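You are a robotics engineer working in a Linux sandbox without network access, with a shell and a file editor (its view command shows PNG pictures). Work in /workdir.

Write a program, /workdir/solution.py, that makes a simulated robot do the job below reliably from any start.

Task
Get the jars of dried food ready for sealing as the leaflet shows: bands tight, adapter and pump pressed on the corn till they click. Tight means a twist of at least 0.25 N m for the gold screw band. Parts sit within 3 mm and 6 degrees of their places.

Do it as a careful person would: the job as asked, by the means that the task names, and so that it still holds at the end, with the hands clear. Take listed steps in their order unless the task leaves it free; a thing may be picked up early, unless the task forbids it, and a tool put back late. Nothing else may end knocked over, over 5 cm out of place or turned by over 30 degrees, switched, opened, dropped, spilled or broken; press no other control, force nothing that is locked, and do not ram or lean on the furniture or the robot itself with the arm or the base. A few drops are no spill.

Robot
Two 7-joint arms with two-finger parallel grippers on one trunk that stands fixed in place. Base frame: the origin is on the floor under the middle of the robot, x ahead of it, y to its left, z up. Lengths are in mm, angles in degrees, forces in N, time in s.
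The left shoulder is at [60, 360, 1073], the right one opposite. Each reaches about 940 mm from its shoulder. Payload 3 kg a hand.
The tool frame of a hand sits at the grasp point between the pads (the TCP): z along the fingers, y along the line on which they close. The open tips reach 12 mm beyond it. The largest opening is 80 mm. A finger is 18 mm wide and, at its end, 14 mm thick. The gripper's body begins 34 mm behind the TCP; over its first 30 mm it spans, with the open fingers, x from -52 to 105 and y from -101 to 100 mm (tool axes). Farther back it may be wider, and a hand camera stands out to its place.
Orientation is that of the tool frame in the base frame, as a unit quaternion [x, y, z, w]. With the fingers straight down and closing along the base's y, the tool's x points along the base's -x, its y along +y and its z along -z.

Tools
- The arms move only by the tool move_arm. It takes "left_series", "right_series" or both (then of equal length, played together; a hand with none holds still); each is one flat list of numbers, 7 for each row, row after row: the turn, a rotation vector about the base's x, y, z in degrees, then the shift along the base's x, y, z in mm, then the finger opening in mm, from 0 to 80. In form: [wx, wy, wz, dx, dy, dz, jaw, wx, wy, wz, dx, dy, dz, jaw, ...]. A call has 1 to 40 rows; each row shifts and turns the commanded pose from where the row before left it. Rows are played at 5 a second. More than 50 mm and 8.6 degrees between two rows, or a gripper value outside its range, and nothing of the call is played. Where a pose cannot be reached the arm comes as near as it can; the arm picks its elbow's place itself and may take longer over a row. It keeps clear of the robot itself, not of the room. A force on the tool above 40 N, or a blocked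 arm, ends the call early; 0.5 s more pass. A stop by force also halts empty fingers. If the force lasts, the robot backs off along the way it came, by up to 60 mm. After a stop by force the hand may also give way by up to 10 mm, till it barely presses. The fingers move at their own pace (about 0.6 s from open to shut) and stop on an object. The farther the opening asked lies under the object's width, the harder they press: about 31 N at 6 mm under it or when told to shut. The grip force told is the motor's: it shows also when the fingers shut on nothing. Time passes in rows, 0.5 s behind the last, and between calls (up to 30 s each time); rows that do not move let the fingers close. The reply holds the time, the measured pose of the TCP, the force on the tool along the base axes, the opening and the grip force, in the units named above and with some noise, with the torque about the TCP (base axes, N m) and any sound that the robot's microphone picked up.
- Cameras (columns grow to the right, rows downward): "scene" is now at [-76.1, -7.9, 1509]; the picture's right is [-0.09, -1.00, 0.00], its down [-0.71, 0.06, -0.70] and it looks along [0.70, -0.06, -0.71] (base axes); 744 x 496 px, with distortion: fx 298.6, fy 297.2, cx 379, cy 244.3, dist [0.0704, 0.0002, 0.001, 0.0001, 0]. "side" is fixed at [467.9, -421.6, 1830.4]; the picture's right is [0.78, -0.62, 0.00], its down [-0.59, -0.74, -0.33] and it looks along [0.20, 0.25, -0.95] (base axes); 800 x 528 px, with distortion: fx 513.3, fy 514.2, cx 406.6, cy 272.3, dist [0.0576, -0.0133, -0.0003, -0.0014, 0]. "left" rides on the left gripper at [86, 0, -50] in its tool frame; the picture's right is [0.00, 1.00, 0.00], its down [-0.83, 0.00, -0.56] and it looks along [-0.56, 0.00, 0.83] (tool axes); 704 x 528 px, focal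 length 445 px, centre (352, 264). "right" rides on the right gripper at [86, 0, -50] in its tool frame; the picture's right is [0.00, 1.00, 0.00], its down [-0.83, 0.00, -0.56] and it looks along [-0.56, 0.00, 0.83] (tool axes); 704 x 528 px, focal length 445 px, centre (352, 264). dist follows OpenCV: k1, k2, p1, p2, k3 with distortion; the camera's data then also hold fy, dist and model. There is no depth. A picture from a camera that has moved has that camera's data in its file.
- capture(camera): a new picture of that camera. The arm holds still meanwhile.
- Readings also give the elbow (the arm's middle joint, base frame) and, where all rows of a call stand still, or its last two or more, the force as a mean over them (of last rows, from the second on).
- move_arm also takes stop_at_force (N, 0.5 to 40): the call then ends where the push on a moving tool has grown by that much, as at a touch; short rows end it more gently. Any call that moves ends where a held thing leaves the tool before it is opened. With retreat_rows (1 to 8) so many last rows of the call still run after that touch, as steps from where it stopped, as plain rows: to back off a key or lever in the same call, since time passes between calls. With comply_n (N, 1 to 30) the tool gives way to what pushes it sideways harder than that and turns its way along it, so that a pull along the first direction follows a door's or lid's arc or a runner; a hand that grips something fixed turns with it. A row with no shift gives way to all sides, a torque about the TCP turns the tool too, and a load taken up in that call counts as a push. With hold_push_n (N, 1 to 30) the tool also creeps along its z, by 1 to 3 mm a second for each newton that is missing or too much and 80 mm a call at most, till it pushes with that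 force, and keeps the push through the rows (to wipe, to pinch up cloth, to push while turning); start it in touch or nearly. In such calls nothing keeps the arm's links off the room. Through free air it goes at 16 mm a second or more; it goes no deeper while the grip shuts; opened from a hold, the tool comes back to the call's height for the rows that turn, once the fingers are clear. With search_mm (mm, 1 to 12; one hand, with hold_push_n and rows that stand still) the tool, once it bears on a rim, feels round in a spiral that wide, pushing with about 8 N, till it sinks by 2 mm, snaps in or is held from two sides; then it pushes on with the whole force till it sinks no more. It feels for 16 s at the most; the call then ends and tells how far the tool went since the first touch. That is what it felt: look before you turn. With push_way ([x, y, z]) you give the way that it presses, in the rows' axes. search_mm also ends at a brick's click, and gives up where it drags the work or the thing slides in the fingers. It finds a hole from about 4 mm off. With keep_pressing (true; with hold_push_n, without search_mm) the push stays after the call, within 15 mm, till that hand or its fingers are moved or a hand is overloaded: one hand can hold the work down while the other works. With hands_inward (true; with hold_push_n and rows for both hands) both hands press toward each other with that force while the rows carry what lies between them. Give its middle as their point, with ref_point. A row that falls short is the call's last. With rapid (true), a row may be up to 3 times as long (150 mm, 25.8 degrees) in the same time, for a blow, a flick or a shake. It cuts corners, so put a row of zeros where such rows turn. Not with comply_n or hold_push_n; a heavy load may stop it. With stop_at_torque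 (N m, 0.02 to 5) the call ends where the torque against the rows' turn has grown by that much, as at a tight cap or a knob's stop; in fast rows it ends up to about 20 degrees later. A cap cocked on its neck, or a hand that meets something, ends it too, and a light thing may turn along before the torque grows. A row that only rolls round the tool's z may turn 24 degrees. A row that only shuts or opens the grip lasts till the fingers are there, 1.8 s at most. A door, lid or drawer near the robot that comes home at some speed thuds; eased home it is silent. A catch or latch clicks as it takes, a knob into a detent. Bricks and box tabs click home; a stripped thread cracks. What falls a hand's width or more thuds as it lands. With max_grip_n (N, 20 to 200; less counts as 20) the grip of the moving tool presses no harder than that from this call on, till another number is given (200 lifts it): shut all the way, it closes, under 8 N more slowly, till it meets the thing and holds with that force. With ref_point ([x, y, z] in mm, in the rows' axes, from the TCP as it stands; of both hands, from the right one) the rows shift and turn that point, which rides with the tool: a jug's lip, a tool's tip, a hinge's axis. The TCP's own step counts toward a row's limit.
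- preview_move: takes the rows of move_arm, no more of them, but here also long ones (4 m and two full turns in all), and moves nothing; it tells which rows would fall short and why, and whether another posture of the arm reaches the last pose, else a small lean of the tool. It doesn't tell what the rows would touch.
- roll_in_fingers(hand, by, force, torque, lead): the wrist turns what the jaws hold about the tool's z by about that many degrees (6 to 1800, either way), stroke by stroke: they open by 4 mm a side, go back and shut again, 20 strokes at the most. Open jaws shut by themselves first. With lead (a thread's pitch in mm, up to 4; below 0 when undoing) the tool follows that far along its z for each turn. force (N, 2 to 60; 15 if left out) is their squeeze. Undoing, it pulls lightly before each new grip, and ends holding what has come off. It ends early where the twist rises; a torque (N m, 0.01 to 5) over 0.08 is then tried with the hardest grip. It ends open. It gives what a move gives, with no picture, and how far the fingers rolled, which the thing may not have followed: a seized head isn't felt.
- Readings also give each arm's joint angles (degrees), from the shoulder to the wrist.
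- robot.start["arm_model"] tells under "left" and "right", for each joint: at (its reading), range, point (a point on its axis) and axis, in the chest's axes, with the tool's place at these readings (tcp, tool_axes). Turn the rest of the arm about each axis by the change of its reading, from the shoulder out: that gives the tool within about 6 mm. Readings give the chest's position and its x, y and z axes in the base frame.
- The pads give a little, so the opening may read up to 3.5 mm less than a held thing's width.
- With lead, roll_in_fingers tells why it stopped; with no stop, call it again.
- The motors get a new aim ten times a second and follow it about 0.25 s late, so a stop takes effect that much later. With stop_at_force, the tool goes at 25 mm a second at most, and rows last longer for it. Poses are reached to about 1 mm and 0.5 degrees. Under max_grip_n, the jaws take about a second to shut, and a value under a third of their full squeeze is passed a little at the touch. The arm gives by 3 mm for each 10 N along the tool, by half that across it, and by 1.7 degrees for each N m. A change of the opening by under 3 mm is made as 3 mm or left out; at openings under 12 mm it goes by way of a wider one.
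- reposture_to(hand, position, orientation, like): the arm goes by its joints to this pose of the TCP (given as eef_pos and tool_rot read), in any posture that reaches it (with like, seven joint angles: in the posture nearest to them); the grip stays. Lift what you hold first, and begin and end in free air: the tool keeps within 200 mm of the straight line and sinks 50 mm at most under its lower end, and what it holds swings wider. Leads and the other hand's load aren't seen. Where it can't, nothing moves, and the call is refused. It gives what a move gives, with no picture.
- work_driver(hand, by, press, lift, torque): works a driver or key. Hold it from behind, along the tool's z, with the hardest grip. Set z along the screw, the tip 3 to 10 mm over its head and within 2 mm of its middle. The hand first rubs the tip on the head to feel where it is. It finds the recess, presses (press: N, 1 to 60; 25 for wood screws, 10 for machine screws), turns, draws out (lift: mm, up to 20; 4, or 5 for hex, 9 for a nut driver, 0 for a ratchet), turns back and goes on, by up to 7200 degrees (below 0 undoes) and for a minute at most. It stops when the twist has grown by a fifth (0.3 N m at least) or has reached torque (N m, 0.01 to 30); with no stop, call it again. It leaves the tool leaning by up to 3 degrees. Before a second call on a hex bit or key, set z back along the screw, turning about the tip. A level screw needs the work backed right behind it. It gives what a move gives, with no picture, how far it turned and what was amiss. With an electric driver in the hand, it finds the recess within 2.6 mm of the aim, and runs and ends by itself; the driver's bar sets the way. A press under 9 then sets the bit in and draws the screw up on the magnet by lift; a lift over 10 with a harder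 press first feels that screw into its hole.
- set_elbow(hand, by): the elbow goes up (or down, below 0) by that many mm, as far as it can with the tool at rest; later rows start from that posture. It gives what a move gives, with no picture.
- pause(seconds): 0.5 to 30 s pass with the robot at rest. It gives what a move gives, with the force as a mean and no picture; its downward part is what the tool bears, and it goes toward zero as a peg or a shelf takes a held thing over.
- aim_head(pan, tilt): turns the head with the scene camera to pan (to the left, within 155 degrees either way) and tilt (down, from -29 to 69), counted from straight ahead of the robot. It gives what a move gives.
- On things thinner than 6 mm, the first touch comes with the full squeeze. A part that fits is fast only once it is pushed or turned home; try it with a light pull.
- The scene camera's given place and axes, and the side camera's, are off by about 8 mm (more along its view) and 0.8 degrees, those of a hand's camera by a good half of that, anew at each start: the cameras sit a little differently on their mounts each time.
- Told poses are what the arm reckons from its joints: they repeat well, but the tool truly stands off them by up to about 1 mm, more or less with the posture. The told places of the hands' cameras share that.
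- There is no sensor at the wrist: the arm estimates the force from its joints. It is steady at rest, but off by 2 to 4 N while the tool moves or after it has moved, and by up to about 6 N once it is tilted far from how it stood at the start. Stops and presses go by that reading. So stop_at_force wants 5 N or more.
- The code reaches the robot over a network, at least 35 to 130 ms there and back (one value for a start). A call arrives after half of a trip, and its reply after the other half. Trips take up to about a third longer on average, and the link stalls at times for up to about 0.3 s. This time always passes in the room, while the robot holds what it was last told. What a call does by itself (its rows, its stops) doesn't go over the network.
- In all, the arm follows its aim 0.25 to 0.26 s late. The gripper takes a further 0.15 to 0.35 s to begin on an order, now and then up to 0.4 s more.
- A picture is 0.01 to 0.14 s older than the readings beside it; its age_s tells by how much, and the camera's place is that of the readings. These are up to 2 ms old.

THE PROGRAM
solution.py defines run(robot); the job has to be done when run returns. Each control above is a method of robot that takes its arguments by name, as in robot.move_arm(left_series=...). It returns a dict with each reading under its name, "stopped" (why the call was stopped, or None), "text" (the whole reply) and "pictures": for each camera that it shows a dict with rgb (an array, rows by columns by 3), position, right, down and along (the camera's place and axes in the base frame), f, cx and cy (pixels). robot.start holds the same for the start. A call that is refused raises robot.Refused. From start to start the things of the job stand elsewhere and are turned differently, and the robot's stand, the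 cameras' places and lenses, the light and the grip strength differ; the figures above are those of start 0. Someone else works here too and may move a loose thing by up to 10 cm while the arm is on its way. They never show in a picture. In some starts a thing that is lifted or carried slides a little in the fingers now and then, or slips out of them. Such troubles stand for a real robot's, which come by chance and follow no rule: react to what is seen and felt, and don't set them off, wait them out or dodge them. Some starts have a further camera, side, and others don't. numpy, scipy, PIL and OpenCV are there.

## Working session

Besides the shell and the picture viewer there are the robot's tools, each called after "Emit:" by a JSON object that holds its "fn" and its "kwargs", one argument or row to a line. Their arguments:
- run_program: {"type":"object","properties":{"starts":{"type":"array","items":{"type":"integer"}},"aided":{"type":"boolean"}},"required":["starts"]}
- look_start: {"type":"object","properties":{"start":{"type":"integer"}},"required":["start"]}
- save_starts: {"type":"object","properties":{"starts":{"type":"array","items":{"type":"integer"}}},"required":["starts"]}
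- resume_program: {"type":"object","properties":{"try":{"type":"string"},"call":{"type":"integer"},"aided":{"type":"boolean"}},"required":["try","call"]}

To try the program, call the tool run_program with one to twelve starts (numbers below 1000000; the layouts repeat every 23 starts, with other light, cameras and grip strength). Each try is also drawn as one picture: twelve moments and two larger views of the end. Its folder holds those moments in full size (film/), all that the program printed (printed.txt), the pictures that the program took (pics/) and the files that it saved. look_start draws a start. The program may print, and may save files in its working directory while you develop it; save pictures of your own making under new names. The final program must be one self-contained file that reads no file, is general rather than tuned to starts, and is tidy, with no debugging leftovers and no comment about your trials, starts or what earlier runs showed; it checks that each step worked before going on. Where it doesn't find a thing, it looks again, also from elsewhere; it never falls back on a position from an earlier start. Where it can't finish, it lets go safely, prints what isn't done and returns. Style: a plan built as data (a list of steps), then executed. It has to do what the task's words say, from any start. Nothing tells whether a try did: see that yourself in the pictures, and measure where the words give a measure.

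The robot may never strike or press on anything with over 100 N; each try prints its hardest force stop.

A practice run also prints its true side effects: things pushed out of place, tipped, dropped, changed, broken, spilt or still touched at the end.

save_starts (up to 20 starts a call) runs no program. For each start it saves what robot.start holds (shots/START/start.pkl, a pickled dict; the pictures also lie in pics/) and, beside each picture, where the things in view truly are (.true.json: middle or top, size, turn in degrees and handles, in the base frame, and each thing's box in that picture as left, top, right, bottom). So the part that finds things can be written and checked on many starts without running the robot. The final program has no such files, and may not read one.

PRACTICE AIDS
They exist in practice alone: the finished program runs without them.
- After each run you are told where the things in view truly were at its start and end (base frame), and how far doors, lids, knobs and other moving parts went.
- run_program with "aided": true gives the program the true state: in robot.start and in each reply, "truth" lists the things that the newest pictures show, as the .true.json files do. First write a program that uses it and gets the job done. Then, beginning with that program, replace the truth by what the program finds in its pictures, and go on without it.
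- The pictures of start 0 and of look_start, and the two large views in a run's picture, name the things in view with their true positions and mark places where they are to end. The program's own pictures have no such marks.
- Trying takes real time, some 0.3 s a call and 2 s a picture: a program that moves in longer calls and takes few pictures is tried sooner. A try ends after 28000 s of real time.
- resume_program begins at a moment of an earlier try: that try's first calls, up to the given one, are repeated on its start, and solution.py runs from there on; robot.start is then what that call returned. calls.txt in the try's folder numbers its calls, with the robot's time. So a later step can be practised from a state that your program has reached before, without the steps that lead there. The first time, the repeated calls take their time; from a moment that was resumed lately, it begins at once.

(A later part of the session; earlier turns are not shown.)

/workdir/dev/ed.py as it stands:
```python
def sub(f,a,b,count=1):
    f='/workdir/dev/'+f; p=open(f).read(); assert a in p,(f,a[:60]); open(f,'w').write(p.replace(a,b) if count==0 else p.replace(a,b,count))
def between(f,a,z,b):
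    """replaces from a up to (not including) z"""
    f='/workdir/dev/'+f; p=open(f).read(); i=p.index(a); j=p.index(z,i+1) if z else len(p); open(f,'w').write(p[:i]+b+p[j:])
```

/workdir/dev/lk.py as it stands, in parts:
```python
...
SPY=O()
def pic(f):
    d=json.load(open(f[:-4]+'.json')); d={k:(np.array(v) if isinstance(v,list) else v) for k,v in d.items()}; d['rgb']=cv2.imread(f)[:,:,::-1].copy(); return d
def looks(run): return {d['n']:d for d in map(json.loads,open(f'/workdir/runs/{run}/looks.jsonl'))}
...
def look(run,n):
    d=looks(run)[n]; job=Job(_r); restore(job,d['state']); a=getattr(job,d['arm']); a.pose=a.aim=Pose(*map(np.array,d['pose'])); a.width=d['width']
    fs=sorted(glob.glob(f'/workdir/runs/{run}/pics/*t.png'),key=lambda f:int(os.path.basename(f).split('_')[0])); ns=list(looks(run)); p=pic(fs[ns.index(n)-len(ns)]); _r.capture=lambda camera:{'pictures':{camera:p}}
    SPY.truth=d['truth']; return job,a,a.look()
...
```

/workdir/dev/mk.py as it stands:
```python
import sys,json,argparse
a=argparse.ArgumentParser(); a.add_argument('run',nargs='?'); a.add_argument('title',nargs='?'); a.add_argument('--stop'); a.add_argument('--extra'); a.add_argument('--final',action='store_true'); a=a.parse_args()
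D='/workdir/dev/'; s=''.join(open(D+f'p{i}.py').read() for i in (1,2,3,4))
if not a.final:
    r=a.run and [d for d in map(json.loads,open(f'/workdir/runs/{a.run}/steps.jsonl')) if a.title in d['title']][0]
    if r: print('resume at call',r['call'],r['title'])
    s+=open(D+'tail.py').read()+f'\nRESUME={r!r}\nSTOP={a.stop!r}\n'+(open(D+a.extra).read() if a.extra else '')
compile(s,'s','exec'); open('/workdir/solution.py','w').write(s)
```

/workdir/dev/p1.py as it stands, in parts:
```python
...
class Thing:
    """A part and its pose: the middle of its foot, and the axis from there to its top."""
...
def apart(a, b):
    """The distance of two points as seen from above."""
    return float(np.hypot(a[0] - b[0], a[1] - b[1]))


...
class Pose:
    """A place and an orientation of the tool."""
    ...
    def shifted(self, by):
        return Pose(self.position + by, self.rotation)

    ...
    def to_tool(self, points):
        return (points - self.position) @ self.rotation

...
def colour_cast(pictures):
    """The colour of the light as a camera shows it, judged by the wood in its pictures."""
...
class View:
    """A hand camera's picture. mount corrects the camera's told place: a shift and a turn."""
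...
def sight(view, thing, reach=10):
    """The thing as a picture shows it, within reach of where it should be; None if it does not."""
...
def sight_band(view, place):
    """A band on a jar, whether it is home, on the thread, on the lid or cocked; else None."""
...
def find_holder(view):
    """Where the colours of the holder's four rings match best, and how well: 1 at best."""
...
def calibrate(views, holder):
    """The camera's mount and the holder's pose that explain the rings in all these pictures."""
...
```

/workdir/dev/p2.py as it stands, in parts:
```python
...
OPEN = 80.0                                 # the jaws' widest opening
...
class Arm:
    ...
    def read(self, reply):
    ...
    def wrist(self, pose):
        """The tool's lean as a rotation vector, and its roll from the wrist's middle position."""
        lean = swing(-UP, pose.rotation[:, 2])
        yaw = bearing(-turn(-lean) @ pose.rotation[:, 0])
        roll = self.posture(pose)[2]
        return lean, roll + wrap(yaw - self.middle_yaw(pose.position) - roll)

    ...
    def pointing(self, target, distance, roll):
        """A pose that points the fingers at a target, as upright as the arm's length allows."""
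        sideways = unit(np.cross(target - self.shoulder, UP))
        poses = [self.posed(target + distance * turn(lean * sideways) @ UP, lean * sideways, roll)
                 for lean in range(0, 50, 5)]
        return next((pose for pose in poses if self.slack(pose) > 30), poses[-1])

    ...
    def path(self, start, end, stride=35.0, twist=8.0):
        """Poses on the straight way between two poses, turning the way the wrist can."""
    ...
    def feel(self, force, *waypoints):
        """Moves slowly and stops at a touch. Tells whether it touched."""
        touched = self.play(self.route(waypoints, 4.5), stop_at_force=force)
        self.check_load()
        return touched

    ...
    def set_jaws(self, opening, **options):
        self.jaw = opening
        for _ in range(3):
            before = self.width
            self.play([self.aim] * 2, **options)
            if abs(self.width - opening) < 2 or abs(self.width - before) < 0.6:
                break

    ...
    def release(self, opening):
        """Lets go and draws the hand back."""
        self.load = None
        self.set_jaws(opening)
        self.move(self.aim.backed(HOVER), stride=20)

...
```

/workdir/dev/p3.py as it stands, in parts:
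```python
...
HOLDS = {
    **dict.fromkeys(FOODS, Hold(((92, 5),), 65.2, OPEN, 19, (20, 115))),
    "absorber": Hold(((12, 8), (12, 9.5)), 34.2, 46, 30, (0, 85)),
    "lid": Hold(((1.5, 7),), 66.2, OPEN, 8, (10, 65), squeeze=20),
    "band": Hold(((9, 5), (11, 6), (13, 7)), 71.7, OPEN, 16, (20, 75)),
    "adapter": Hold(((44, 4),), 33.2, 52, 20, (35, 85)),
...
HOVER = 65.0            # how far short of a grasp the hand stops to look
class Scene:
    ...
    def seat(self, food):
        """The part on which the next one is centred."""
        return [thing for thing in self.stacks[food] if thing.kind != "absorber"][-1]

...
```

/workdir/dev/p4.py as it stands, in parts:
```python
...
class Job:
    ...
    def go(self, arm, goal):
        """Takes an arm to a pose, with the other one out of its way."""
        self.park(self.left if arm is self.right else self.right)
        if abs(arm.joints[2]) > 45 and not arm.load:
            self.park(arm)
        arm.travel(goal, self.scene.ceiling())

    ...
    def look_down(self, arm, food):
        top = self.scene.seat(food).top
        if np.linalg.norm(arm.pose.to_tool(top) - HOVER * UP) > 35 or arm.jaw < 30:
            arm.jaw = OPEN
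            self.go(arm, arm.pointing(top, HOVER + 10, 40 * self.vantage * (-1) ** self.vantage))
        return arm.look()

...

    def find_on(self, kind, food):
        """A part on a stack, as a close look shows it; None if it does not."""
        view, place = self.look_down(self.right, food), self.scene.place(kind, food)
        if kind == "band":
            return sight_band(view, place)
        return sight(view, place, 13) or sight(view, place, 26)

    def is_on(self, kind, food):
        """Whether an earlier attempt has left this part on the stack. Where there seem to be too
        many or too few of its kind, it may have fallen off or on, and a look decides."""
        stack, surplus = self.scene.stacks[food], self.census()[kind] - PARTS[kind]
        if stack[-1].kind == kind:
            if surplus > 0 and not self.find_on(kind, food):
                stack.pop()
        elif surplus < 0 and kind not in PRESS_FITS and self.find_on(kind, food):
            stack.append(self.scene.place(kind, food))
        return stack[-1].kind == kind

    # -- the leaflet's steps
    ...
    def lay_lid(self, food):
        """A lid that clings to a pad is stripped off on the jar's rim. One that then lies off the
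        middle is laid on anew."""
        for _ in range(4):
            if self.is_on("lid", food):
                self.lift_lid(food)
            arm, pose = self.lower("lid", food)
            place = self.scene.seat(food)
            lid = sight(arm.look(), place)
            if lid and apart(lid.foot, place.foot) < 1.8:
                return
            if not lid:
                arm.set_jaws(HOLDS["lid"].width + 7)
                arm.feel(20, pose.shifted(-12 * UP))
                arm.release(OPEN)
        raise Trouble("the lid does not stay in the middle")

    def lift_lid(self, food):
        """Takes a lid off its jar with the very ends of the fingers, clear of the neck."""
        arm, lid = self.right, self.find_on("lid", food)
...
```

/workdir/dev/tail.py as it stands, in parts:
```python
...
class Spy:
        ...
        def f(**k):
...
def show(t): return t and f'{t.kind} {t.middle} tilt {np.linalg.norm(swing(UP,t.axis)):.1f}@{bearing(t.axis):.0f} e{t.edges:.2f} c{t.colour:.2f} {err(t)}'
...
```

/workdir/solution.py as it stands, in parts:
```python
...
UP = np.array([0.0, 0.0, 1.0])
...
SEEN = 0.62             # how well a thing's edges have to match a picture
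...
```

View /workdir/dev/a.png

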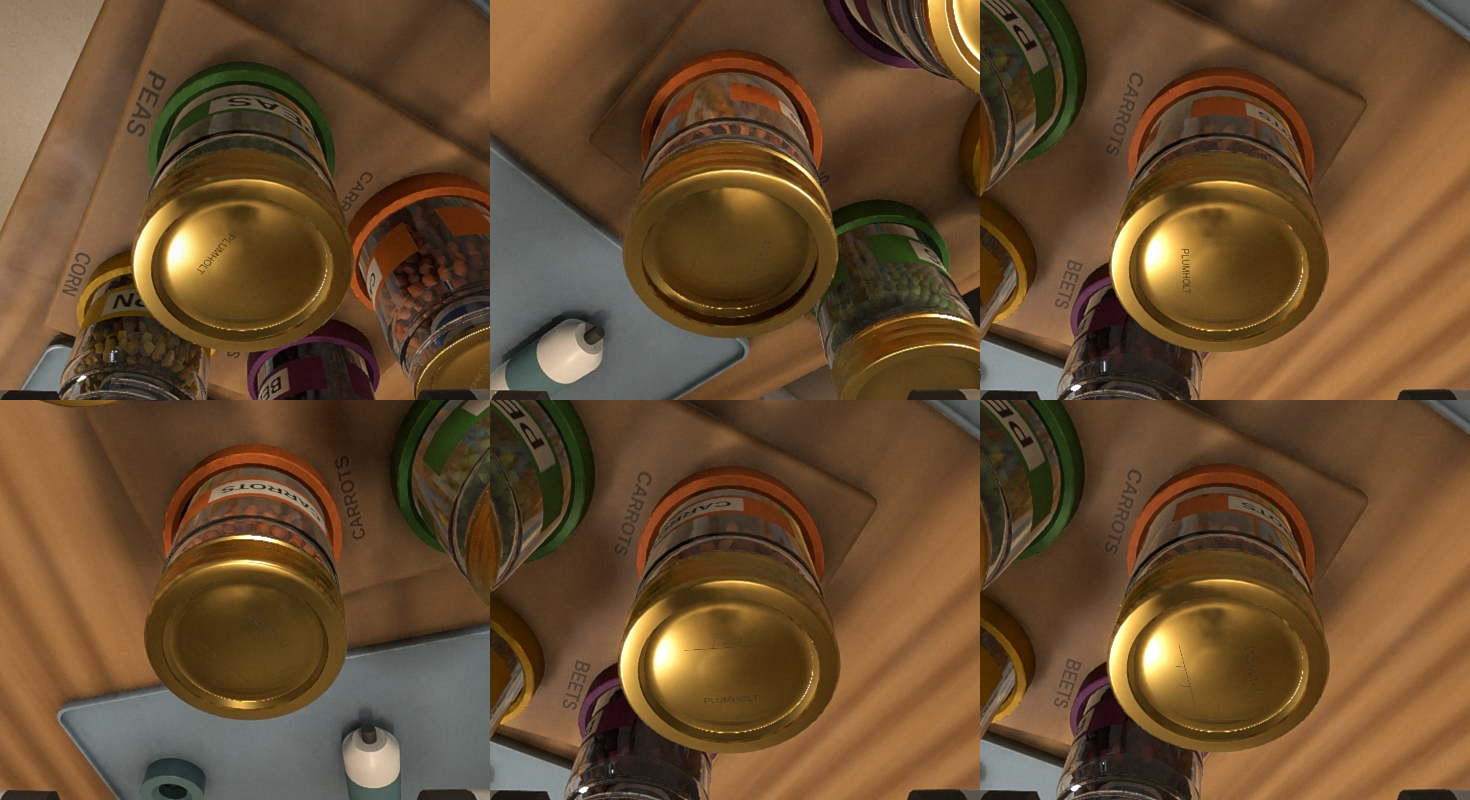

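```bash
cd /workdir/dev; cat > b122.py <<'E'
exec(open('/workdir/dev/lk.py').read())
D='/workdir/runs/052_start122/pics/'
fs=sorted(glob.glob(D+'*_right.png'))
ps=[pic(f) for f in fs[:9]]; print([(f[-13:-10],p['position'].round()) for f,p in zip(fs,ps)])
k=1 if fs[0][-13:-10]=='000' else 0
cast=colour_cast(ps[k+1:k+7]); holder,m=find_holder(View(ps[k],np.zeros(6),cast))
mount,holder,c,e=calibrate([View(p,np.zeros(6),cast) for p in ps[k+1:k+7]],holder); print(mount,c,e)
for n,xy in ((356,(621,31)),(376,(734,43)),(382,(734,43)),(392,(734,43)),(417,(734,43)),(427,(734,43)),(450,(734,43)),(460,(734,43))):
    v=View(pic(D+f'{n}_right.png'),mount,cast); SEEN=0
    SPY.truth=[]; print(n,show(sight_band(v,Thing('band',np.array([*xy,843.])))))
E
python b122.py; cd ..; grep -h "^   band" runs/04[3-9]*/log.txt runs/050*/log.txt | grep -o " e[01]\.[0-9]\|None" | sort | uniq -c; for k in lid absorber adapter pump peas corn carrots beets band; do echo $k $(grep -h "^   sight \(NONE \)\?$k \[" runs/04[568]*/log.txt runs/050*/log.txt | grep -o " e[01]\.[0-9]\|NONE" | sort | uniq -c | tr -s ' \n' ' '); done
```

```text
[('000', array([ 558., -252., 1103.])), ('004', array([ 754., -122., 1135.])), ('008', array([626., -11., 939.])), ('010', array([ 651., -156.,  939.])), ('013', array([766., -60., 940.])), ('015', array([ 816.,    7., 1029.])), ('018', array([ 706.,  -94., 1030.])), ('020', array([ 674.,   52., 1030.])), ('053', array([ 731., -141., 1106.]))]
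[ 1.1 -0.1  0.  -0.5  0.1 -0.1] 21 0.2723178177934765
356 band [621.3  30.7 851.5] tilt 0.0@87 e0.71 c0.11 
376 band [736.9  42.3 856.3] tilt 0.0@71 e0.58 c0.07 
382 band [733.7  45.1 856.3] tilt 0.0@-56 e0.86 c0.11 
392 band [734.   43.9 851.5] tilt 0.0@-158 e0.60 c0.11 
417 band [734.1  44.5 851.5] tilt 0.0@87 e0.77 c0.11 
427 band [734.1  43.6 851.5] tilt 0.0@26 e0.60 c0.11 
450 band [734.3  44.1 851.5] tilt 0.0@40 e0.79 c0.11 
460 band [733.5  43.7 851.5] tilt 0.0@-110 e0.64 c0.11 
      7  e0.6
     89  e0.7
     73  e0.8
      1  e0.9
      7 None
lid 19 e0.6 90 e0.7 234 e0.8 101 e0.9 36 e1.0 12 NONE
absorber 1 e0.6 5 e0.7 10 e0.8 38 e0.9 120 e1.0 142 e1.1
adapter 11 e0.6 2 e0.7 34 e0.8 36 e0.9 17 e1.0 1 e1.1 1 NONE
pump 1 e0.6 2 e0.7 6 e0.8 7 e0.9 15 e1.0 28 e1.1 9 NONE
peas 31 e0.8 137 e0.9 46 e1.0 3 e1.1
corn 4 e0.7 52 e0.8 138 e0.9 19 e1.0 1 NONE
carrots 6 e0.7 44 e0.8 122 e0.9 31 e1.0 7 e1.1 1 e1.2
beets 10 e0.8 74 e0.9 101 e1.0 20 e1.1
band 5 e0.6 20 e0.7 54 e0.8 28 e0.9
```

```bash
cd /workdir/dev; python - <<'E'
from ed import *
between('p4.py','    def find_on(','    def is_on(','''    def find_on(self, kind, food):
        """A part on a stack, as a close look from one side or another shows it; else None."""
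        arm, place = self.right, self.scene.place(kind, food)

        def shown_in(view):
            if kind == "band":
                return sight_band(view, place)
            return sight(view, place, 13) or sight(view, place, 26)

        part = shown_in(self.look_down(arm, food))
        if part:
            return part
        roll = arm.wrist(arm.aim)[1]
        roll -= np.copysign(120, roll)
        self.go(arm, arm.pointing(self.scene.seat(food).top, HOVER + 10, roll))
        return shown_in(arm.look())

''')
sub('p4.py','''            if lid and apart(lid.foot, place.foot) < 1.8:
                return
            if not lid:
                arm.set_jaws(HOLDS["lid"].width + 7)
                arm.feel(20, pose.shifted(-12 * UP))
                arm.release(OPEN)
''','''            if not lid:
                arm.set_jaws(HOLDS["lid"].width + 7)
                arm.feel(20, pose.shifted(-12 * UP))
                arm.release(OPEN)
                lid = self.find_on("lid", food)
            if lid and apart(lid.foot, place.foot) < 1.8:
                return
''')
E
cd ..; grep -B2 "sight NONE lid" runs/04[568]*/log.txt runs/050*/log.txt | grep -v "LOOK\|^--" | cut -c1-130 | head -30
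cd dev; cat > fp.py <<'E'
exec(open('/workdir/dev/lk.py').read())
import collections
res=collections.defaultdict(list)
for d in sorted(glob.glob('/workdir/runs/050_*'))+sorted(glob.glob('/workdir/runs/048_*')):
    run=os.path.basename(d); L=looks(run); seen=set()
    for n,e in L.items():
        st=e['state']; 
        if not st['holder'] or st['arms'][e['arm']]['load']: continue
        pose=Pose(*map(np.array,e['pose']))
        for f,s in st['stacks'].items():
            k=s[-1][0]; top=np.array([*s[-1][1][:2],857])
            nxt={'lid':'band','absorber':'lid'}.get(k)
            if nxt and np.linalg.norm(pose.to_tool(top)-HOVER*UP)<35 and (f,k) not in seen:
                seen.add((f,k)); job,a,v=look(run,n); place=job.scene.place(nxt,f)
                if nxt=='band':
                    SEEN=0; res[nxt].append(round(float(sight_band(v,place).edges),2)); SEEN=.62
                else:
                    o=sight(v,place,13) or sight(v,place,26); res[nxt].append(round(float(o.edges),2) if o else 0)
for k,v in res.items(): print(k,len(v),sorted(v)[-8:])
E
time python fp.py
```

```text
runs/048_start45/log.txt- #308 615s r move4 [ 594.5 -212.9  927.6] F [ 1 -1 -1] Tz 0.10 w 79.9 j3 19 ey -342 
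runs/048_start45/log.txt:   sight NONE lid [ 594.4 -212.5  857.2] None
runs/048_start45/log.txt-   sight lid [586.2 -95.7 857.2] tilt 0.0@94 e0.91 c0.96 err [0.2 0.3 0.2] moved [-0.7  3.1 -0. ]
runs/048_start45/log.txt-   sight lid [ 708.6 -205.6  857.2] tilt 0.0@-180 e1.07 c0.21 err [0.6 0.4 0.2] moved [-0.6 -0.4 -0. ]
runs/048_start45/log.txt:   sight NONE lid [ 594.8 -213.2  857.2] None
runs/048_start45/log.txt- #330 676s r move15 [ 591.7 -211.8  933.8] F [ 0 -1  0] Tz 0.06 w 79.9 j3 27 ey -351 
runs/048_start45/log.txt:   sight NONE lid [ 593.4 -210.8  857.2] None
runs/048_start45/log.txt-   sight lid [586.1 -95.5 857.2] tilt 0.0@121 e0.95 c0.96 err [0.1 0.5 0.2] moved [-0.7  3.3 -0. ]
runs/048_start45/log.txt-   sight lid [ 708.5 -205.6  857.2] tilt 0.0@166 e1.07 c0.21 err [0.5 0.4 0.2] moved [-0.7 -0.4 -0. ]
runs/048_start45/log.txt:   sight NONE lid [ 594.8 -213.2  857.2] None
runs/048_start45/log.txt- #352 738s r move15 [ 593.  -210.1  933.5] F [ 0 -2  1] Tz 0.04 w 79.9 j3 35 ey -361 
runs/048_start45/log.txt:   sight NONE lid [ 593.3 -210.6  857.2] None
runs/048_start45/log.txt-   sight lid [586.2 -95.8 857.2] tilt 0.0@103 e0.93 c0.96 err [0.2 0.2 0.2] moved [-0.7  3.1 -0. ]
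runs/048_start45/log.txt-   sight lid [ 708.4 -205.6  857.2] tilt 0.0@-177 e1.06 c0.18 err [0.4 0.4 0.2] moved [-0.7 -0.5 -0. ]
runs/048_start45/log.txt:   sight NONE lid [ 594.8 -213.2  857.2] None
runs/048_start45/log.txt- #375 803s r move13 [ 593.5 -211.9  933.3] F [ 1 -1  0] Tz 0.06 w 79.9 j3 54 ey -399 
runs/048_start45/log.txt:   sight NONE lid [ 593.3 -210.8  857.2] None
runs/048_start45/log.txt- #399 875s r move13 [ 597.8 -210.6  932.9] F [ 2 -2  1] Tz 0.13 w 79.9 j3 20 ey -343 
runs/048_start45/log.txt:   sight NONE lid [ 597.3 -210.   857.2] None
runs/048_start45/log.txt-   sight lid [586.7 -95.6 857.2] tilt 0.0@96 e0.94 c0.96 err [0.7 0.4 0.2] moved [-0.2  3.3 -0. ]
runs/048_start45/log.txt-   sight lid [ 709.  -205.5  857.2] tilt 0.0@-179 e1.05 c0.18 err [1.  0.5 0.2] moved [-0.1 -0.3 -0. ]
runs/048_start45/log.txt:   sight NONE lid [ 594.8 -213.2  857.2] None
runs/048_start45/log.txt- #421 939s r move25 [ 594.3 -209.7  934.3] F [ 2 -1  0] Tz 0.10 w 79.9 j3 12 ey -334 
runs/048_start45/log.txt:   sight NONE lid [ 593.9 -210.6  857.2] None
runs/048_start45/log.txt-   sight lid [586.3 -95.6 857.2] tilt 0.0@107 e0.93 c0.97 err [0.3 0.4 0.2] moved [-0.5  3.2 -0. ]
runs/048_start45/log.txt-   sight lid [ 708.6 -205.6  857.2] tilt 0.0@179 e1.07 c0.17 err [0.6 0.4 0.2] moved [-0.5 -0.4 -0. ]
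runs/048_start45/log.txt:   sight NONE lid [ 594.8 -213.2  857.2] None
runs/048_start45/log.txt- #444 1008s r move25 [ 593.5 -211.1  933.5] F [ 2 -1  1] Tz -0.02 w 79.9 j3 25 ey -349 
runs/048_start45/log.txt:   sight NONE lid [ 593.5 -210.7  857.2] None
lid 63 [0, 0, 0, 0, 0, 0, 0, 0]
band 60 [0.55, 0.55, 0.56, 0.58, 0.58, 0.59, 0.6, 0.62]
real	0m30.588s
user	0m30.193s
sys	0m0.323s
```

```bash
cd /workdir/dev; python mk.py
```

```text
(no output)
```

Emit:
{"fn": "run_program", "kwargs": {
  "starts": [40,41,49,50,53,54,65,66],
  "aided": true
}}

```text
start 40: the program ran to its end; ended at 1027 s after 472 calls; force stops 0; side effects: none; picture: runs/056_start40/film.png
truly, at the start (base frame, mm): jar holder middle [620.0, -68.0, 758.0], turned -176.0 degrees; jar of dried corn middle [591.0, 135.0, 793.0], turned -90.0 degrees; oxygen absorber middle [576.0, 312.0, 752.0], turned 160.0 degrees; gold jar lid middle [602.0, -277.0, 758.0], turned -87.0 degrees; jar of dried peas middle [605.0, 229.0, 793.0], turned -6.0 degrees; oxygen absorber middle [634.0, 317.0, 752.0], turned 99.0 degrees; gold jar lid middle [608.0, -377.0, 758.0], turned -87.0 degrees; jar of dried carrots middle [695.0, 135.0, 793.0], turned -90.0 degrees; oxygen absorber middle [776.0, 281.0, 752.0], turned -176.0 degrees; gold jar lid middle [706.0, -271.0, 758.0], turned -87.0 degrees; jar of dried beets middle [695.0, 235.0, 793.0], turned -90.0 degrees; oxygen absorber middle [837.0, 338.0, 752.0], turned -155.0 degrees; gold jar lid middle [711.0, -371.0, 758.0], turned -87.0 degrees; gold screw band middle [613.0, -476.0, 753.0], turned -87.0 degrees; gold screw band middle [717.0, -470.0, 753.0], turned -87.0 degrees; gold screw band middle [826.0, -384.0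, 753.0], turned -132.0 degrees
truly, at the end (base frame, mm): jar holder middle [620.0, -68.0, 758.0], turned -176.0 degrees; jar of dried corn middle [560.0, -18.0, 808.0], turned -110.0 degrees; oxygen absorber middle [560.0, -20.0, 835.0], turned 122.0 degrees; gold jar lid middle [566.0, -132.0, 857.0], turned 174.0 degrees; jar of dried peas middle [675.0, -10.0, 808.0], turned 35.0 degrees; oxygen absorber middle [682.0, -124.0, 835.0], turned 34.0 degrees; gold jar lid middle [560.0, -18.0, 857.0], turned -77.0 degrees; jar of dried carrots middle [681.0, -124.0, 808.0], turned 84.0 degrees; oxygen absorber middle [675.0, -11.0, 835.0], turned -156.0 degrees; gold jar lid middle [681.0, -124.0, 857.0], turned 179.0 degrees; jar of dried beets middle [566.0, -133.0, 808.0], turned 179.0 degrees; oxygen absorber middle [567.0, -133.0, 835.0], turned 57.0 degrees; gold jar lid middle [675.0, -11.0, 857.0], turned -116.0 degrees; gold screw band middle [566.0, -133.0, 852.0], turned 80.0 degrees; gold screw band middle [675.0, -10.0, 852.0], turned -42.0 degrees; gold screw band middle [681.0, -124.0, 852.0], turned 8.0 degrees
lay an absorber on the carrots: the jaws shut to 0 mm instead of 34 mm
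The jars are ready for sealing.

start 41: the program ran to its end; ended at 980 s after 463 calls; force stops 0; side effects: none; picture: runs/056_start41/film.png
truly, at the start (base frame, mm): jar holder middle [767.0, -92.0, 758.0], turned -90.0 degrees; jar of dried corn middle [664.0, 116.0, 793.0], turned -78.0 degrees; oxygen absorber middle [618.0, 330.0, 752.0], turned 168.0 degrees; gold jar lid middle [641.0, -275.0, 758.0], turned -90.0 degrees; jar of dried peas middle [631.0, 209.0, 793.0], turned -166.0 degrees; oxygen absorber middle [679.0, 329.0, 752.0], turned -78.0 degrees; gold jar lid middle [641.0, -375.0, 758.0], turned -90.0 degrees; jar of dried carrots middle [766.0, 137.0, 793.0], turned -78.0 degrees; oxygen absorber middle [752.0, 367.0, 752.0], turned -23.0 degrees; gold jar lid middle [745.0, -275.0, 758.0], turned -90.0 degrees; jar of dried beets middle [745.0, 235.0, 793.0], turned -78.0 degrees; oxygen absorber middle [832.0, 301.0, 752.0], turned -67.0 degrees; gold jar lid middle [745.0, -375.0, 758.0], turned -90.0 degrees; gold screw band middle [641.0, -475.0, 753.0], turned -90.0 degrees; gold screw band middle [745.0, -475.0, 753.0], turned -90.0 degrees; gold screw band middle [840.0, -426.0, 753.0], turned 173.0 degrees
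truly, at the end (base frame, mm): jar holder middle [693.0, -82.0, 758.0], turned -90.0 degrees; jar of dried corn middle [637.0, -139.0, 808.0], turned -49.0 degrees; gold jar lid middle [752.0, -139.0, 857.0], turned -115.0 degrees; jar of dried peas middle [639.0, -24.0, 808.0], turned 137.0 degrees; oxygen absorber middle [636.0, -139.0, 835.0], turned -79.0 degrees; gold jar lid middle [637.0, -139.0, 857.0], turned -71.0 degrees; jar of dried carrots middle [755.0, -24.0, 808.0], turned 172.0 degrees; oxygen absorber middle [754.0, -139.0, 835.0], turned 172.0 degrees; gold jar lid middle [755.0, -24.0, 857.0], turned -100.0 degrees; jar of dried beets middle [752.0, -139.0, 808.0], turned 98.0 degrees; oxygen absorber middle [640.0, -23.0, 835.0], turned -102.0 degrees; gold jar lid middle [639.0, -23.0, 857.0], turned -97.0 degrees; gold screw band middle [752.0, -139.0, 852.0], turned -29.0 degrees; gold screw band middle [639.0, -24.0, 852.0], turned -42.0 degrees; gold screw band middle [755.0, -24.0, 852.0], turned -22.0 degrees; teal jar adapter middle [637.0, -139.0, 866.0], turned -71.0 degrees
screw a band on the peas: the fingers met something on their way in
The jars are ready for sealing.

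start 49: the program ran to its end; ended at 866 s after 428 calls; force stops 0; side effects: none; picture: runs/056_start49/film.png
truly, at the start (base frame, mm): jar holder middle [709.0, -174.0, 758.0], turned -84.0 degrees; jar of dried corn middle [591.0, 35.0, 793.0], turned -90.0 degrees; oxygen absorber middle [510.0, 120.0, 748.0], turned -62.0 degrees; gold jar lid middle [592.0, -371.0, 758.0], turned -92.0 degrees; jar of dried peas middle [591.0, 135.0, 793.0], turned -90.0 degrees; oxygen absorber middle [579.0, 224.0, 752.0], turned -93.0 degrees; gold jar lid middle [589.0, -471.0, 758.0], turned -92.0 degrees; jar of dried carrots middle [695.0, 35.0, 793.0], turned -90.0 degrees; oxygen absorber middle [720.0, 240.0, 752.0], turned -90.0 degrees; gold jar lid middle [696.0, -374.0, 758.0], turned -92.0 degrees; jar of dried beets middle [695.0, 135.0, 793.0], turned -90.0 degrees; oxygen absorber middle [820.0, 221.0, 752.0], turned 59.0 degrees; gold jar lid middle [693.0, -474.0, 758.0], turned -92.0 degrees; gold screw band middle [586.0, -571.0, 753.0], turned -92.0 degrees; gold screw band middle [690.0, -574.0, 753.0], turned -92.0 degrees; gold screw band middle [803.0, -533.0, 753.0], turned -167.0 degrees
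truly, at the end (base frame, mm): jar holder middle [629.0, -164.0, 758.0], turned -84.0 degrees; jar of dried corn middle [581.0, -227.0, 808.0], turned 179.0 degrees; oxygen absorber middle [695.0, -214.0, 835.0], turned 56.0 degrees; gold jar lid middle [694.0, -214.0, 857.0], turned -116.0 degrees; jar of dried peas middle [570.0, -111.0, 808.0], turned -148.0 degrees; gold jar lid middle [581.0, -228.0, 857.0], turned -71.0 degrees; jar of dried carrots middle [684.0, -101.0, 808.0], turned 173.0 degrees; oxygen absorber middle [570.0, -111.0, 835.0], turned -151.0 degrees; gold jar lid middle [684.0, -101.0, 857.0], turned 174.0 degrees; jar of dried beets middle [695.0, -214.0, 808.0], turned 87.0 degrees; oxygen absorber middle [684.0, -99.0, 835.0], turned 6.0 degrees; gold jar lid middle [570.0, -111.0, 857.0], turned -105.0 degrees; gold screw band middle [695.0, -214.0, 852.0], turned -34.0 degrees; gold screw band middle [684.0, -101.0, 852.0], turned -46.0 degrees; gold screw band middle [570.0, -111.0, 852.0], turned -47.0 degrees; teal jar adapter middle [581.0, -227.0, 866.0], turned -73.0 degrees
stand the corn in the holder: the corn slipped out of the fingers
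The jars are ready for sealing.

start 50: the program ran to its end; ended at 1027 s after 463 calls; force stops 0; side effects: none; picture: runs/056_start50/film.png
truly, at the start (base frame, mm): jar holder middle [698.0, -13.0, 758.0], turned 176.0 degrees; jar of dried corn middle [570.0, 188.0, 793.0], turned -94.0 degrees; oxygen absorber middle [580.0, 390.0, 752.0], turned -90.0 degrees; gold jar lid middle [588.0, -217.0, 758.0], turned -93.0 degrees; jar of dried peas middle [591.0, 285.0, 793.0], turned -90.0 degrees; oxygen absorber middle [650.0, 390.0, 752.0], turned -90.0 degrees; gold jar lid middle [582.0, -317.0, 758.0], turned -93.0 degrees; jar of dried carrots middle [695.0, 185.0, 793.0], turned -90.0 degrees; oxygen absorber middle [778.0, 304.0, 752.0], turned -131.0 degrees; gold jar lid middle [692.0, -223.0, 758.0], turned -93.0 degrees; jar of dried beets middle [695.0, 285.0, 793.0], turned -90.0 degrees; oxygen absorber middle [837.0, 382.0, 752.0], turned 126.0 degrees; gold jar lid middle [686.0, -323.0, 758.0], turned -93.0 degrees; gold screw band middle [576.0, -417.0, 753.0], turned -93.0 degrees; gold screw band middle [680.0, -423.0, 753.0], turned -93.0 degrees; gold screw band middle [790.0, -422.0, 753.0], turned 42.0 degrees
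truly, at the end (base frame, mm): jar holder middle [623.0, -13.0, 758.0], turned 174.0 degrees; jar of dried corn middle [572.0, 49.0, 808.0], turned -83.0 degrees; oxygen absorber middle [673.0, -79.0, 835.0], turned -111.0 degrees; gold jar lid middle [559.0, -67.0, 857.0], turned -127.0 degrees; jar of dried peas middle [686.0, 34.0, 808.0], turned -44.0 degrees; oxygen absorber middle [572.0, 49.0, 835.0], turned -79.0 degrees; gold jar lid middle [572.0, 49.0, 857.0], turned -82.0 degrees; jar of dried carrots middle [673.0, -79.0, 808.0], turned -130.0 degrees; oxygen absorber middle [686.0, 35.0, 835.0], turned -146.0 degrees; gold jar lid middle [673.0, -78.0, 857.0], turned 177.0 degrees; jar of dried beets middle [559.0, -67.0, 808.0], turned -112.0 degrees; oxygen absorber middle [560.0, -68.0, 835.0], turned 53.0 degrees; gold jar lid middle [686.0, 34.0, 857.0], turned -130.0 degrees; gold screw band middle [559.0, -67.0, 852.0], turned -42.0 degrees; gold screw band middle [686.0, 34.0, 852.0], turned -53.0 degrees; gold screw band middle [673.0, -79.0, 852.0], turned 107.0 degrees
bring the holder within reach: the fingers met something on their way in
The jars are ready for sealing.

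start 53: the program ran to its end; ended at 757 s after 358 calls; force stops 0; side effects: none; picture: runs/056_start53/film.png
truly, at the start (base frame, mm): jar holder middle [729.0, -15.0, 758.0], turned -84.0 degrees; jar of dried corn middle [656.0, 213.0, 793.0], turned 98.0 degrees; oxygen absorber middle [603.0, 429.0, 752.0], turned -6.0 degrees; gold jar lid middle [651.0, -216.0, 758.0], turned -90.0 degrees; jar of dried peas middle [647.0, 317.0, 793.0], turned 43.0 degrees; oxygen absorber middle [673.0, 406.0, 752.0], turned -102.0 degrees; gold jar lid middle [650.0, -316.0, 758.0], turned -90.0 degrees; jar of dried carrots middle [753.0, 201.0, 793.0], turned -88.0 degrees; oxygen absorber middle [770.0, 407.0, 752.0], turned -88.0 degrees; gold jar lid middle [755.0, -217.0, 758.0], turned -90.0 degrees; jar of dried beets middle [749.0, 301.0, 793.0], turned -88.0 degrees; oxygen absorber middle [882.0, 325.0, 752.0], turned -136.0 degrees; gold jar lid middle [754.0, -317.0, 758.0], turned -90.0 degrees; gold screw band middle [650.0, -416.0, 753.0], turned -90.0 degrees; gold screw band middle [754.0, -417.0, 753.0], turned -90.0 degrees; gold screw band middle [858.0, -418.0, 753.0], turned -90.0 degrees
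truly, at the end (base frame, mm): jar holder middle [679.0, -20.0, 758.0], turned -84.0 degrees; jar of dried corn middle [631.0, -84.0, 808.0], turned 18.0 degrees; gold jar lid middle [744.0, -71.0, 857.0], turned 180.0 degrees; jar of dried peas middle [620.0, 31.0, 808.0], turned -5.0 degrees; oxygen absorber middle [631.0, -84.0, 835.0], turned -163.0 degrees; gold jar lid middle [631.0, -84.0, 857.0], turned -70.0 degrees; jar of dried carrots middle [733.0, 42.0, 808.0], turned -56.0 degrees; oxygen absorber middle [619.0, 31.0, 835.0], turned -59.0 degrees; gold jar lid middle [733.0, 43.0, 857.0], turned -96.0 degrees; jar of dried beets middle [744.0, -71.0, 808.0], turned 93.0 degrees; oxygen absorber middle [745.0, -71.0, 835.0], turned 166.0 degrees; gold jar lid middle [620.0, 30.0, 857.0], turned -107.0 degrees; gold screw band middle [733.0, 42.0, 852.0], turned 63.0 degrees; gold screw band middle [620.0, 31.0, 852.0], turned -38.0 degrees; gold screw band middle [744.0, -71.0, 852.0], turned -24.0 degrees; teal jar adapter middle [631.0, -84.0, 866.0], turned -108.0 degrees
The jars are ready for sealing.

start 54: the program ran to its end; ended at 973 s after 444 calls; force stops 0; side effects: none; picture: runs/056_start54/film.png
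truly, at the start (base frame, mm): jar holder middle [693.0, -29.0, 758.0], turned -92.0 degrees; jar of dried corn middle [541.0, 185.0, 793.0], turned -90.0 degrees; oxygen absorber middle [526.0, 411.0, 752.0], turned -61.0 degrees; gold jar lid middle [521.0, -227.0, 758.0], turned -89.0 degrees; jar of dried peas middle [541.0, 285.0, 793.0], turned -90.0 degrees; oxygen absorber middle [617.0, 404.0, 752.0], turned -12.0 degrees; gold jar lid middle [522.0, -327.0, 758.0], turned -89.0 degrees; jar of dried carrots middle [645.0, 185.0, 793.0], turned -90.0 degrees; oxygen absorber middle [676.0, 370.0, 752.0], turned 167.0 degrees; gold jar lid middle [625.0, -226.0, 758.0], turned -89.0 degrees; jar of dried beets middle [645.0, 285.0, 793.0], turned -90.0 degrees; oxygen absorber middle [771.0, 380.0, 752.0], turned -63.0 degrees; gold jar lid middle [626.0, -326.0, 758.0], turned -89.0 degrees; gold screw band middle [523.0, -427.0, 753.0], turned -89.0 degrees; gold screw band middle [627.0, -426.0, 753.0], turned -89.0 degrees; gold screw band middle [715.0, -387.0, 753.0], turned -83.0 degrees
truly, at the end (base frame, mm): jar holder middle [680.0, -27.0, 758.0], turned -92.0 degrees; jar of dried corn middle [623.0, -82.0, 808.0], turned -159.0 degrees; oxygen absorber middle [737.0, -87.0, 835.0], turned -26.0 degrees; gold jar lid middle [737.0, -87.0, 857.0], turned -125.0 degrees; jar of dried peas middle [628.0, 33.0, 808.0], turned -134.0 degrees; oxygen absorber middle [621.0, -82.0, 835.0], turned 28.0 degrees; gold jar lid middle [622.0, -82.0, 857.0], turned -70.0 degrees; jar of dried carrots middle [743.0, 27.0, 808.0], turned 157.0 degrees; oxygen absorber middle [628.0, 33.0, 835.0], turned 142.0 degrees; gold jar lid middle [743.0, 27.0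, 857.0], turned -108.0 degrees; jar of dried beets middle [737.0, -87.0, 808.0], turned 86.0 degrees; oxygen absorber middle [744.0, 27.0, 835.0], turned -44.0 degrees; gold jar lid middle [628.0, 33.0, 857.0], turned -106.0 degrees; gold screw band middle [737.0, -87.0, 852.0], turned -40.0 degrees; gold screw band middle [743.0, 27.0, 852.0], turned 50.0 degrees; gold screw band middle [628.0, 33.0, 852.0], turned -3.0 degrees
lay an absorber on the carrots: the absorber is not to be seen where it was
The jars are ready for sealing.

start 65: the program ran to its end; ended at 905 s after 448 calls; force stops 0; side effects: none; picture: runs/056_start65/film.png
truly, at the start (base frame, mm): jar holder middle [730.0, -70.0, 758.0], turned -80.0 degrees; jar of dried corn middle [641.0, 135.0, 793.0], turned -90.0 degrees; oxygen absorber middle [612.0, 317.0, 752.0], turned -34.0 degrees; gold jar lid middle [641.0, -275.0, 758.0], turned -90.0 degrees; jar of dried peas middle [641.0, 235.0, 793.0], turned -90.0 degrees; oxygen absorber middle [700.0, 340.0, 752.0], turned -90.0 degrees; gold jar lid middle [641.0, -375.0, 758.0], turned -90.0 degrees; jar of dried carrots middle [756.0, 131.0, 793.0], turned -112.0 degrees; oxygen absorber middle [822.0, 316.0, 752.0], turned -121.0 degrees; gold jar lid middle [745.0, -275.0, 758.0], turned -90.0 degrees; jar of dried beets middle [745.0, 235.0, 793.0], turned -90.0 degrees; oxygen absorber middle [889.0, 319.0, 752.0], turned 79.0 degrees; gold jar lid middle [745.0, -375.0, 758.0], turned -90.0 degrees; gold screw band middle [641.0, -475.0, 753.0], turned -90.0 degrees; gold screw band middle [745.0, -475.0, 753.0], turned -90.0 degrees; gold screw band middle [848.0, -460.0, 753.0], turned 5.0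 degrees
truly, at the end (base frame, mm): jar holder middle [701.0, -70.0, 758.0], turned -80.0 degrees; jar of dried corn middle [656.0, -136.0, 808.0], turned 100.0 degrees; oxygen absorber middle [751.0, -1.0, 835.0], turned -90.0 degrees; gold jar lid middle [770.0, -116.0, 857.0], turned -106.0 degrees; jar of dried peas middle [638.0, -23.0, 808.0], turned -144.0 degrees; oxygen absorber middle [639.0, -24.0, 835.0], turned -75.0 degrees; gold jar lid middle [657.0, -136.0, 857.0], turned -60.0 degrees; jar of dried carrots middle [751.0, -2.0, 808.0], turned 152.0 degrees; oxygen absorber middle [656.0, -135.0, 835.0], turned 159.0 degrees; gold jar lid middle [751.0, -2.0, 857.0], turned -73.0 degrees; jar of dried beets middle [770.0, -115.0, 808.0], turned 93.0 degrees; oxygen absorber middle [770.0, -115.0, 835.0], turned -6.0 degrees; gold jar lid middle [639.0, -23.0, 857.0], turned -104.0 degrees; gold screw band middle [751.0, -2.0, 852.0], turned 80.0 degrees; gold screw band middle [638.0, -23.0, 852.0], turned -30.0 degrees; gold screw band middle [770.0, -115.0, 852.0], turned 86.0 degrees
stand the beets in the holder: the jaws shut to 0 mm instead of 65 mm
The jars are ready for sealing.

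start 66: the program ran to its end; ended at 1053 s after 468 calls; force stops 0; side effects: none; picture: runs/056_start66/film.png
truly, at the start (base frame, mm): jar holder middle [712.0, -120.0, 758.0], turned -7.0 degrees; jar of dried corn middle [535.0, 71.0, 793.0], turned -109.0 degrees; oxygen absorber middle [530.0, 290.0, 752.0], turned -90.0 degrees; gold jar lid middle [541.0, -325.0, 758.0], turned -90.0 degrees; jar of dried peas middle [533.0, 200.0, 793.0], turned -46.0 degrees; oxygen absorber middle [588.0, 311.0, 752.0], turned 167.0 degrees; gold jar lid middle [541.0, -425.0, 758.0], turned -90.0 degrees; jar of dried carrots middle [645.0, 85.0, 793.0], turned -90.0 degrees; oxygen absorber middle [722.0, 218.0, 752.0], turned 169.0 degrees; gold jar lid middle [645.0, -325.0, 758.0], turned -90.0 degrees; jar of dried beets middle [645.0, 185.0, 793.0], turned -90.0 degrees; oxygen absorber middle [742.0, 301.0, 752.0], turned -116.0 degrees; gold jar lid middle [645.0, -425.0, 758.0], turned -90.0 degrees; gold screw band middle [541.0, -525.0, 753.0], turned -90.0 degrees; gold screw band middle [645.0, -525.0, 753.0], turned -90.0 degrees; gold screw band middle [746.0, -451.0, 753.0], turned -139.0 degrees
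truly, at the end (base frame, mm): jar holder middle [674.0, -119.0, 758.0], turned -7.0 degrees; jar of dried corn middle [723.0, -181.0, 808.0], turned -118.0 degrees; oxygen absorber middle [625.0, -52.0, 835.0], turned -120.0 degrees; gold jar lid middle [738.0, -67.0, 857.0], turned -124.0 degrees; jar of dried peas middle [610.0, -166.0, 808.0], turned -130.0 degrees; oxygen absorber middle [739.0, -66.0, 835.0], turned -177.0 degrees; gold jar lid middle [723.0, -182.0, 857.0], turned -79.0 degrees; jar of dried carrots middle [625.0, -51.0, 808.0], turned -90.0 degrees; oxygen absorber middle [611.0, -166.0, 835.0], turned 155.0 degrees; gold jar lid middle [626.0, -51.0, 857.0], turned 169.0 degrees; jar of dried beets middle [738.0, -67.0, 808.0], turned 146.0 degrees; oxygen absorber middle [723.0, -183.0, 835.0], turned 110.0 degrees; gold jar lid middle [610.0, -167.0, 857.0], turned -120.0 degrees; gold screw band middle [738.0, -67.0, 852.0], turned -40.0 degrees; gold screw band middle [625.0, -51.0, 852.0], turned -45.0 degrees; gold screw band middle [610.0, -166.0, 852.0], turned -79.0 degrees
stand the carrots in the holder: the fingers met something on their way in
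The jars are ready for sealing.
```

```bash
cd /workdir; python dev/mk.py --final; for f in runs/056*/log.txt; do echo $f maxey $(grep " l move\| l repo" $f | grep -o "ey [0-9]*" | sort | tail -1) repos $(grep -c " repo" $f) bandNone $(grep -c "^   band None" $f); done; grep -h -B1 " repo" runs/056*/log.txt | grep -v "^--" | sed 's/F \[.*\] Tz [-0-9.]*//' | paste - - | cut -c1-160
```

```text
runs/056_start40/log.txt maxey ey 400 repos 2 bandNone 0
runs/056_start41/log.txt maxey ey 381 repos 1 bandNone 0
runs/056_start49/log.txt maxey ey 375 repos 1 bandNone 2
runs/056_start50/log.txt maxey ey 397 repos 1 bandNone 0
runs/056_start53/log.txt maxey ey 425 repos 0 bandNone 0
runs/056_start54/log.txt maxey ey 393 repos 0 bandNone 1
runs/056_start65/log.txt maxey ey 390 repos 0 bandNone 0
runs/056_start66/log.txt maxey ey 410 repos 0 bandNone 0
 #149 298s l move1 [ 530.   367.8 1040.4]  w 46.2 j3 -32 ey 399 	 #150 300s l repo0 [ 530.2  367.4 1039.6]  w 46.2 j3 -1 ey 361 
 #455 983s l move4 [ 559.1   35.1 1112.4]  w 50.7 j3 44 ey 327 	 #456 985s l repo0 [ 529.8  367.8 1111.3]  w 50.7 j3 0 ey 360 
 #446 935s l move4 [ 636.8  -86.3 1111.8]  w 50.1 j3 55 ey 345 	 #447 938s l repo0 [ 529.7  358.7 1111.6]  w 50.1 j3 0 ey 359 
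 #402 807s r move1 [ 529.4 -603.7 1040.7]  w 51.7 j3 -30 ey -397 	 #403 808s r repo0 [ 530.6 -603.  1040. ]  w 51.7 j3 -30 ey -397 
 #39 96s l move1 [ 530.8  425.4 1040.1]  w 79.9 j3 -30 ey 397 	 #40 98s l repo0 [ 529.9  424.7 1040.4]  w 79.9 j3 -1 ey 364 
```

```bash
cd /workdir; grep -h -A3 "^   band None" runs/056*/log.txt | grep "band" | cut -c1-100; cp solution.py dev/final_057.py; md5sum solution.py; awk 'length>100' solution.py | wc -l; grep -n -i "open(\|truth\|debug\|raise_elbow\|trial\|start [0-9]" solution.py; python - <<'E'
import ast,re,collections
s=open('/workdir/solution.py').read(); t=ast.parse(s); w=collections.Counter(re.findall(r'\w+',s))
names=[n.name for n in ast.walk(t) if isinstance(n,(ast.FunctionDef,ast.ClassDef,ast.alias))]+[n.id for n in ast.walk(t) if isinstance(n,ast.Name) and isinstance(n.ctx,ast.Store)]
print('unused:',{n for n in names if w[n]<2})
E
diff dev/final_051.py solution.py | grep -c '^[<>]'
```

```text
   band None
   band band [ 568.4 -111.3  856.3] tilt 0.0@-102 e0.73 c0.11 err [-0.6 -0.3  0.3]
   band None
   band band [ 696.2 -214.2  851.5] tilt 0.0@18 e0.71 c0.11 err [ 0.2 -0.2 -0.5]
   band None
   band band [744.   28.3 856.3] tilt 0.0@29 e0.83 c0.11 err [-0.   0.3  0.3]
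5d969af7f94d51b20ce3de69732ac7a7  solution.py
0
unused: {'numpy'}
71
```

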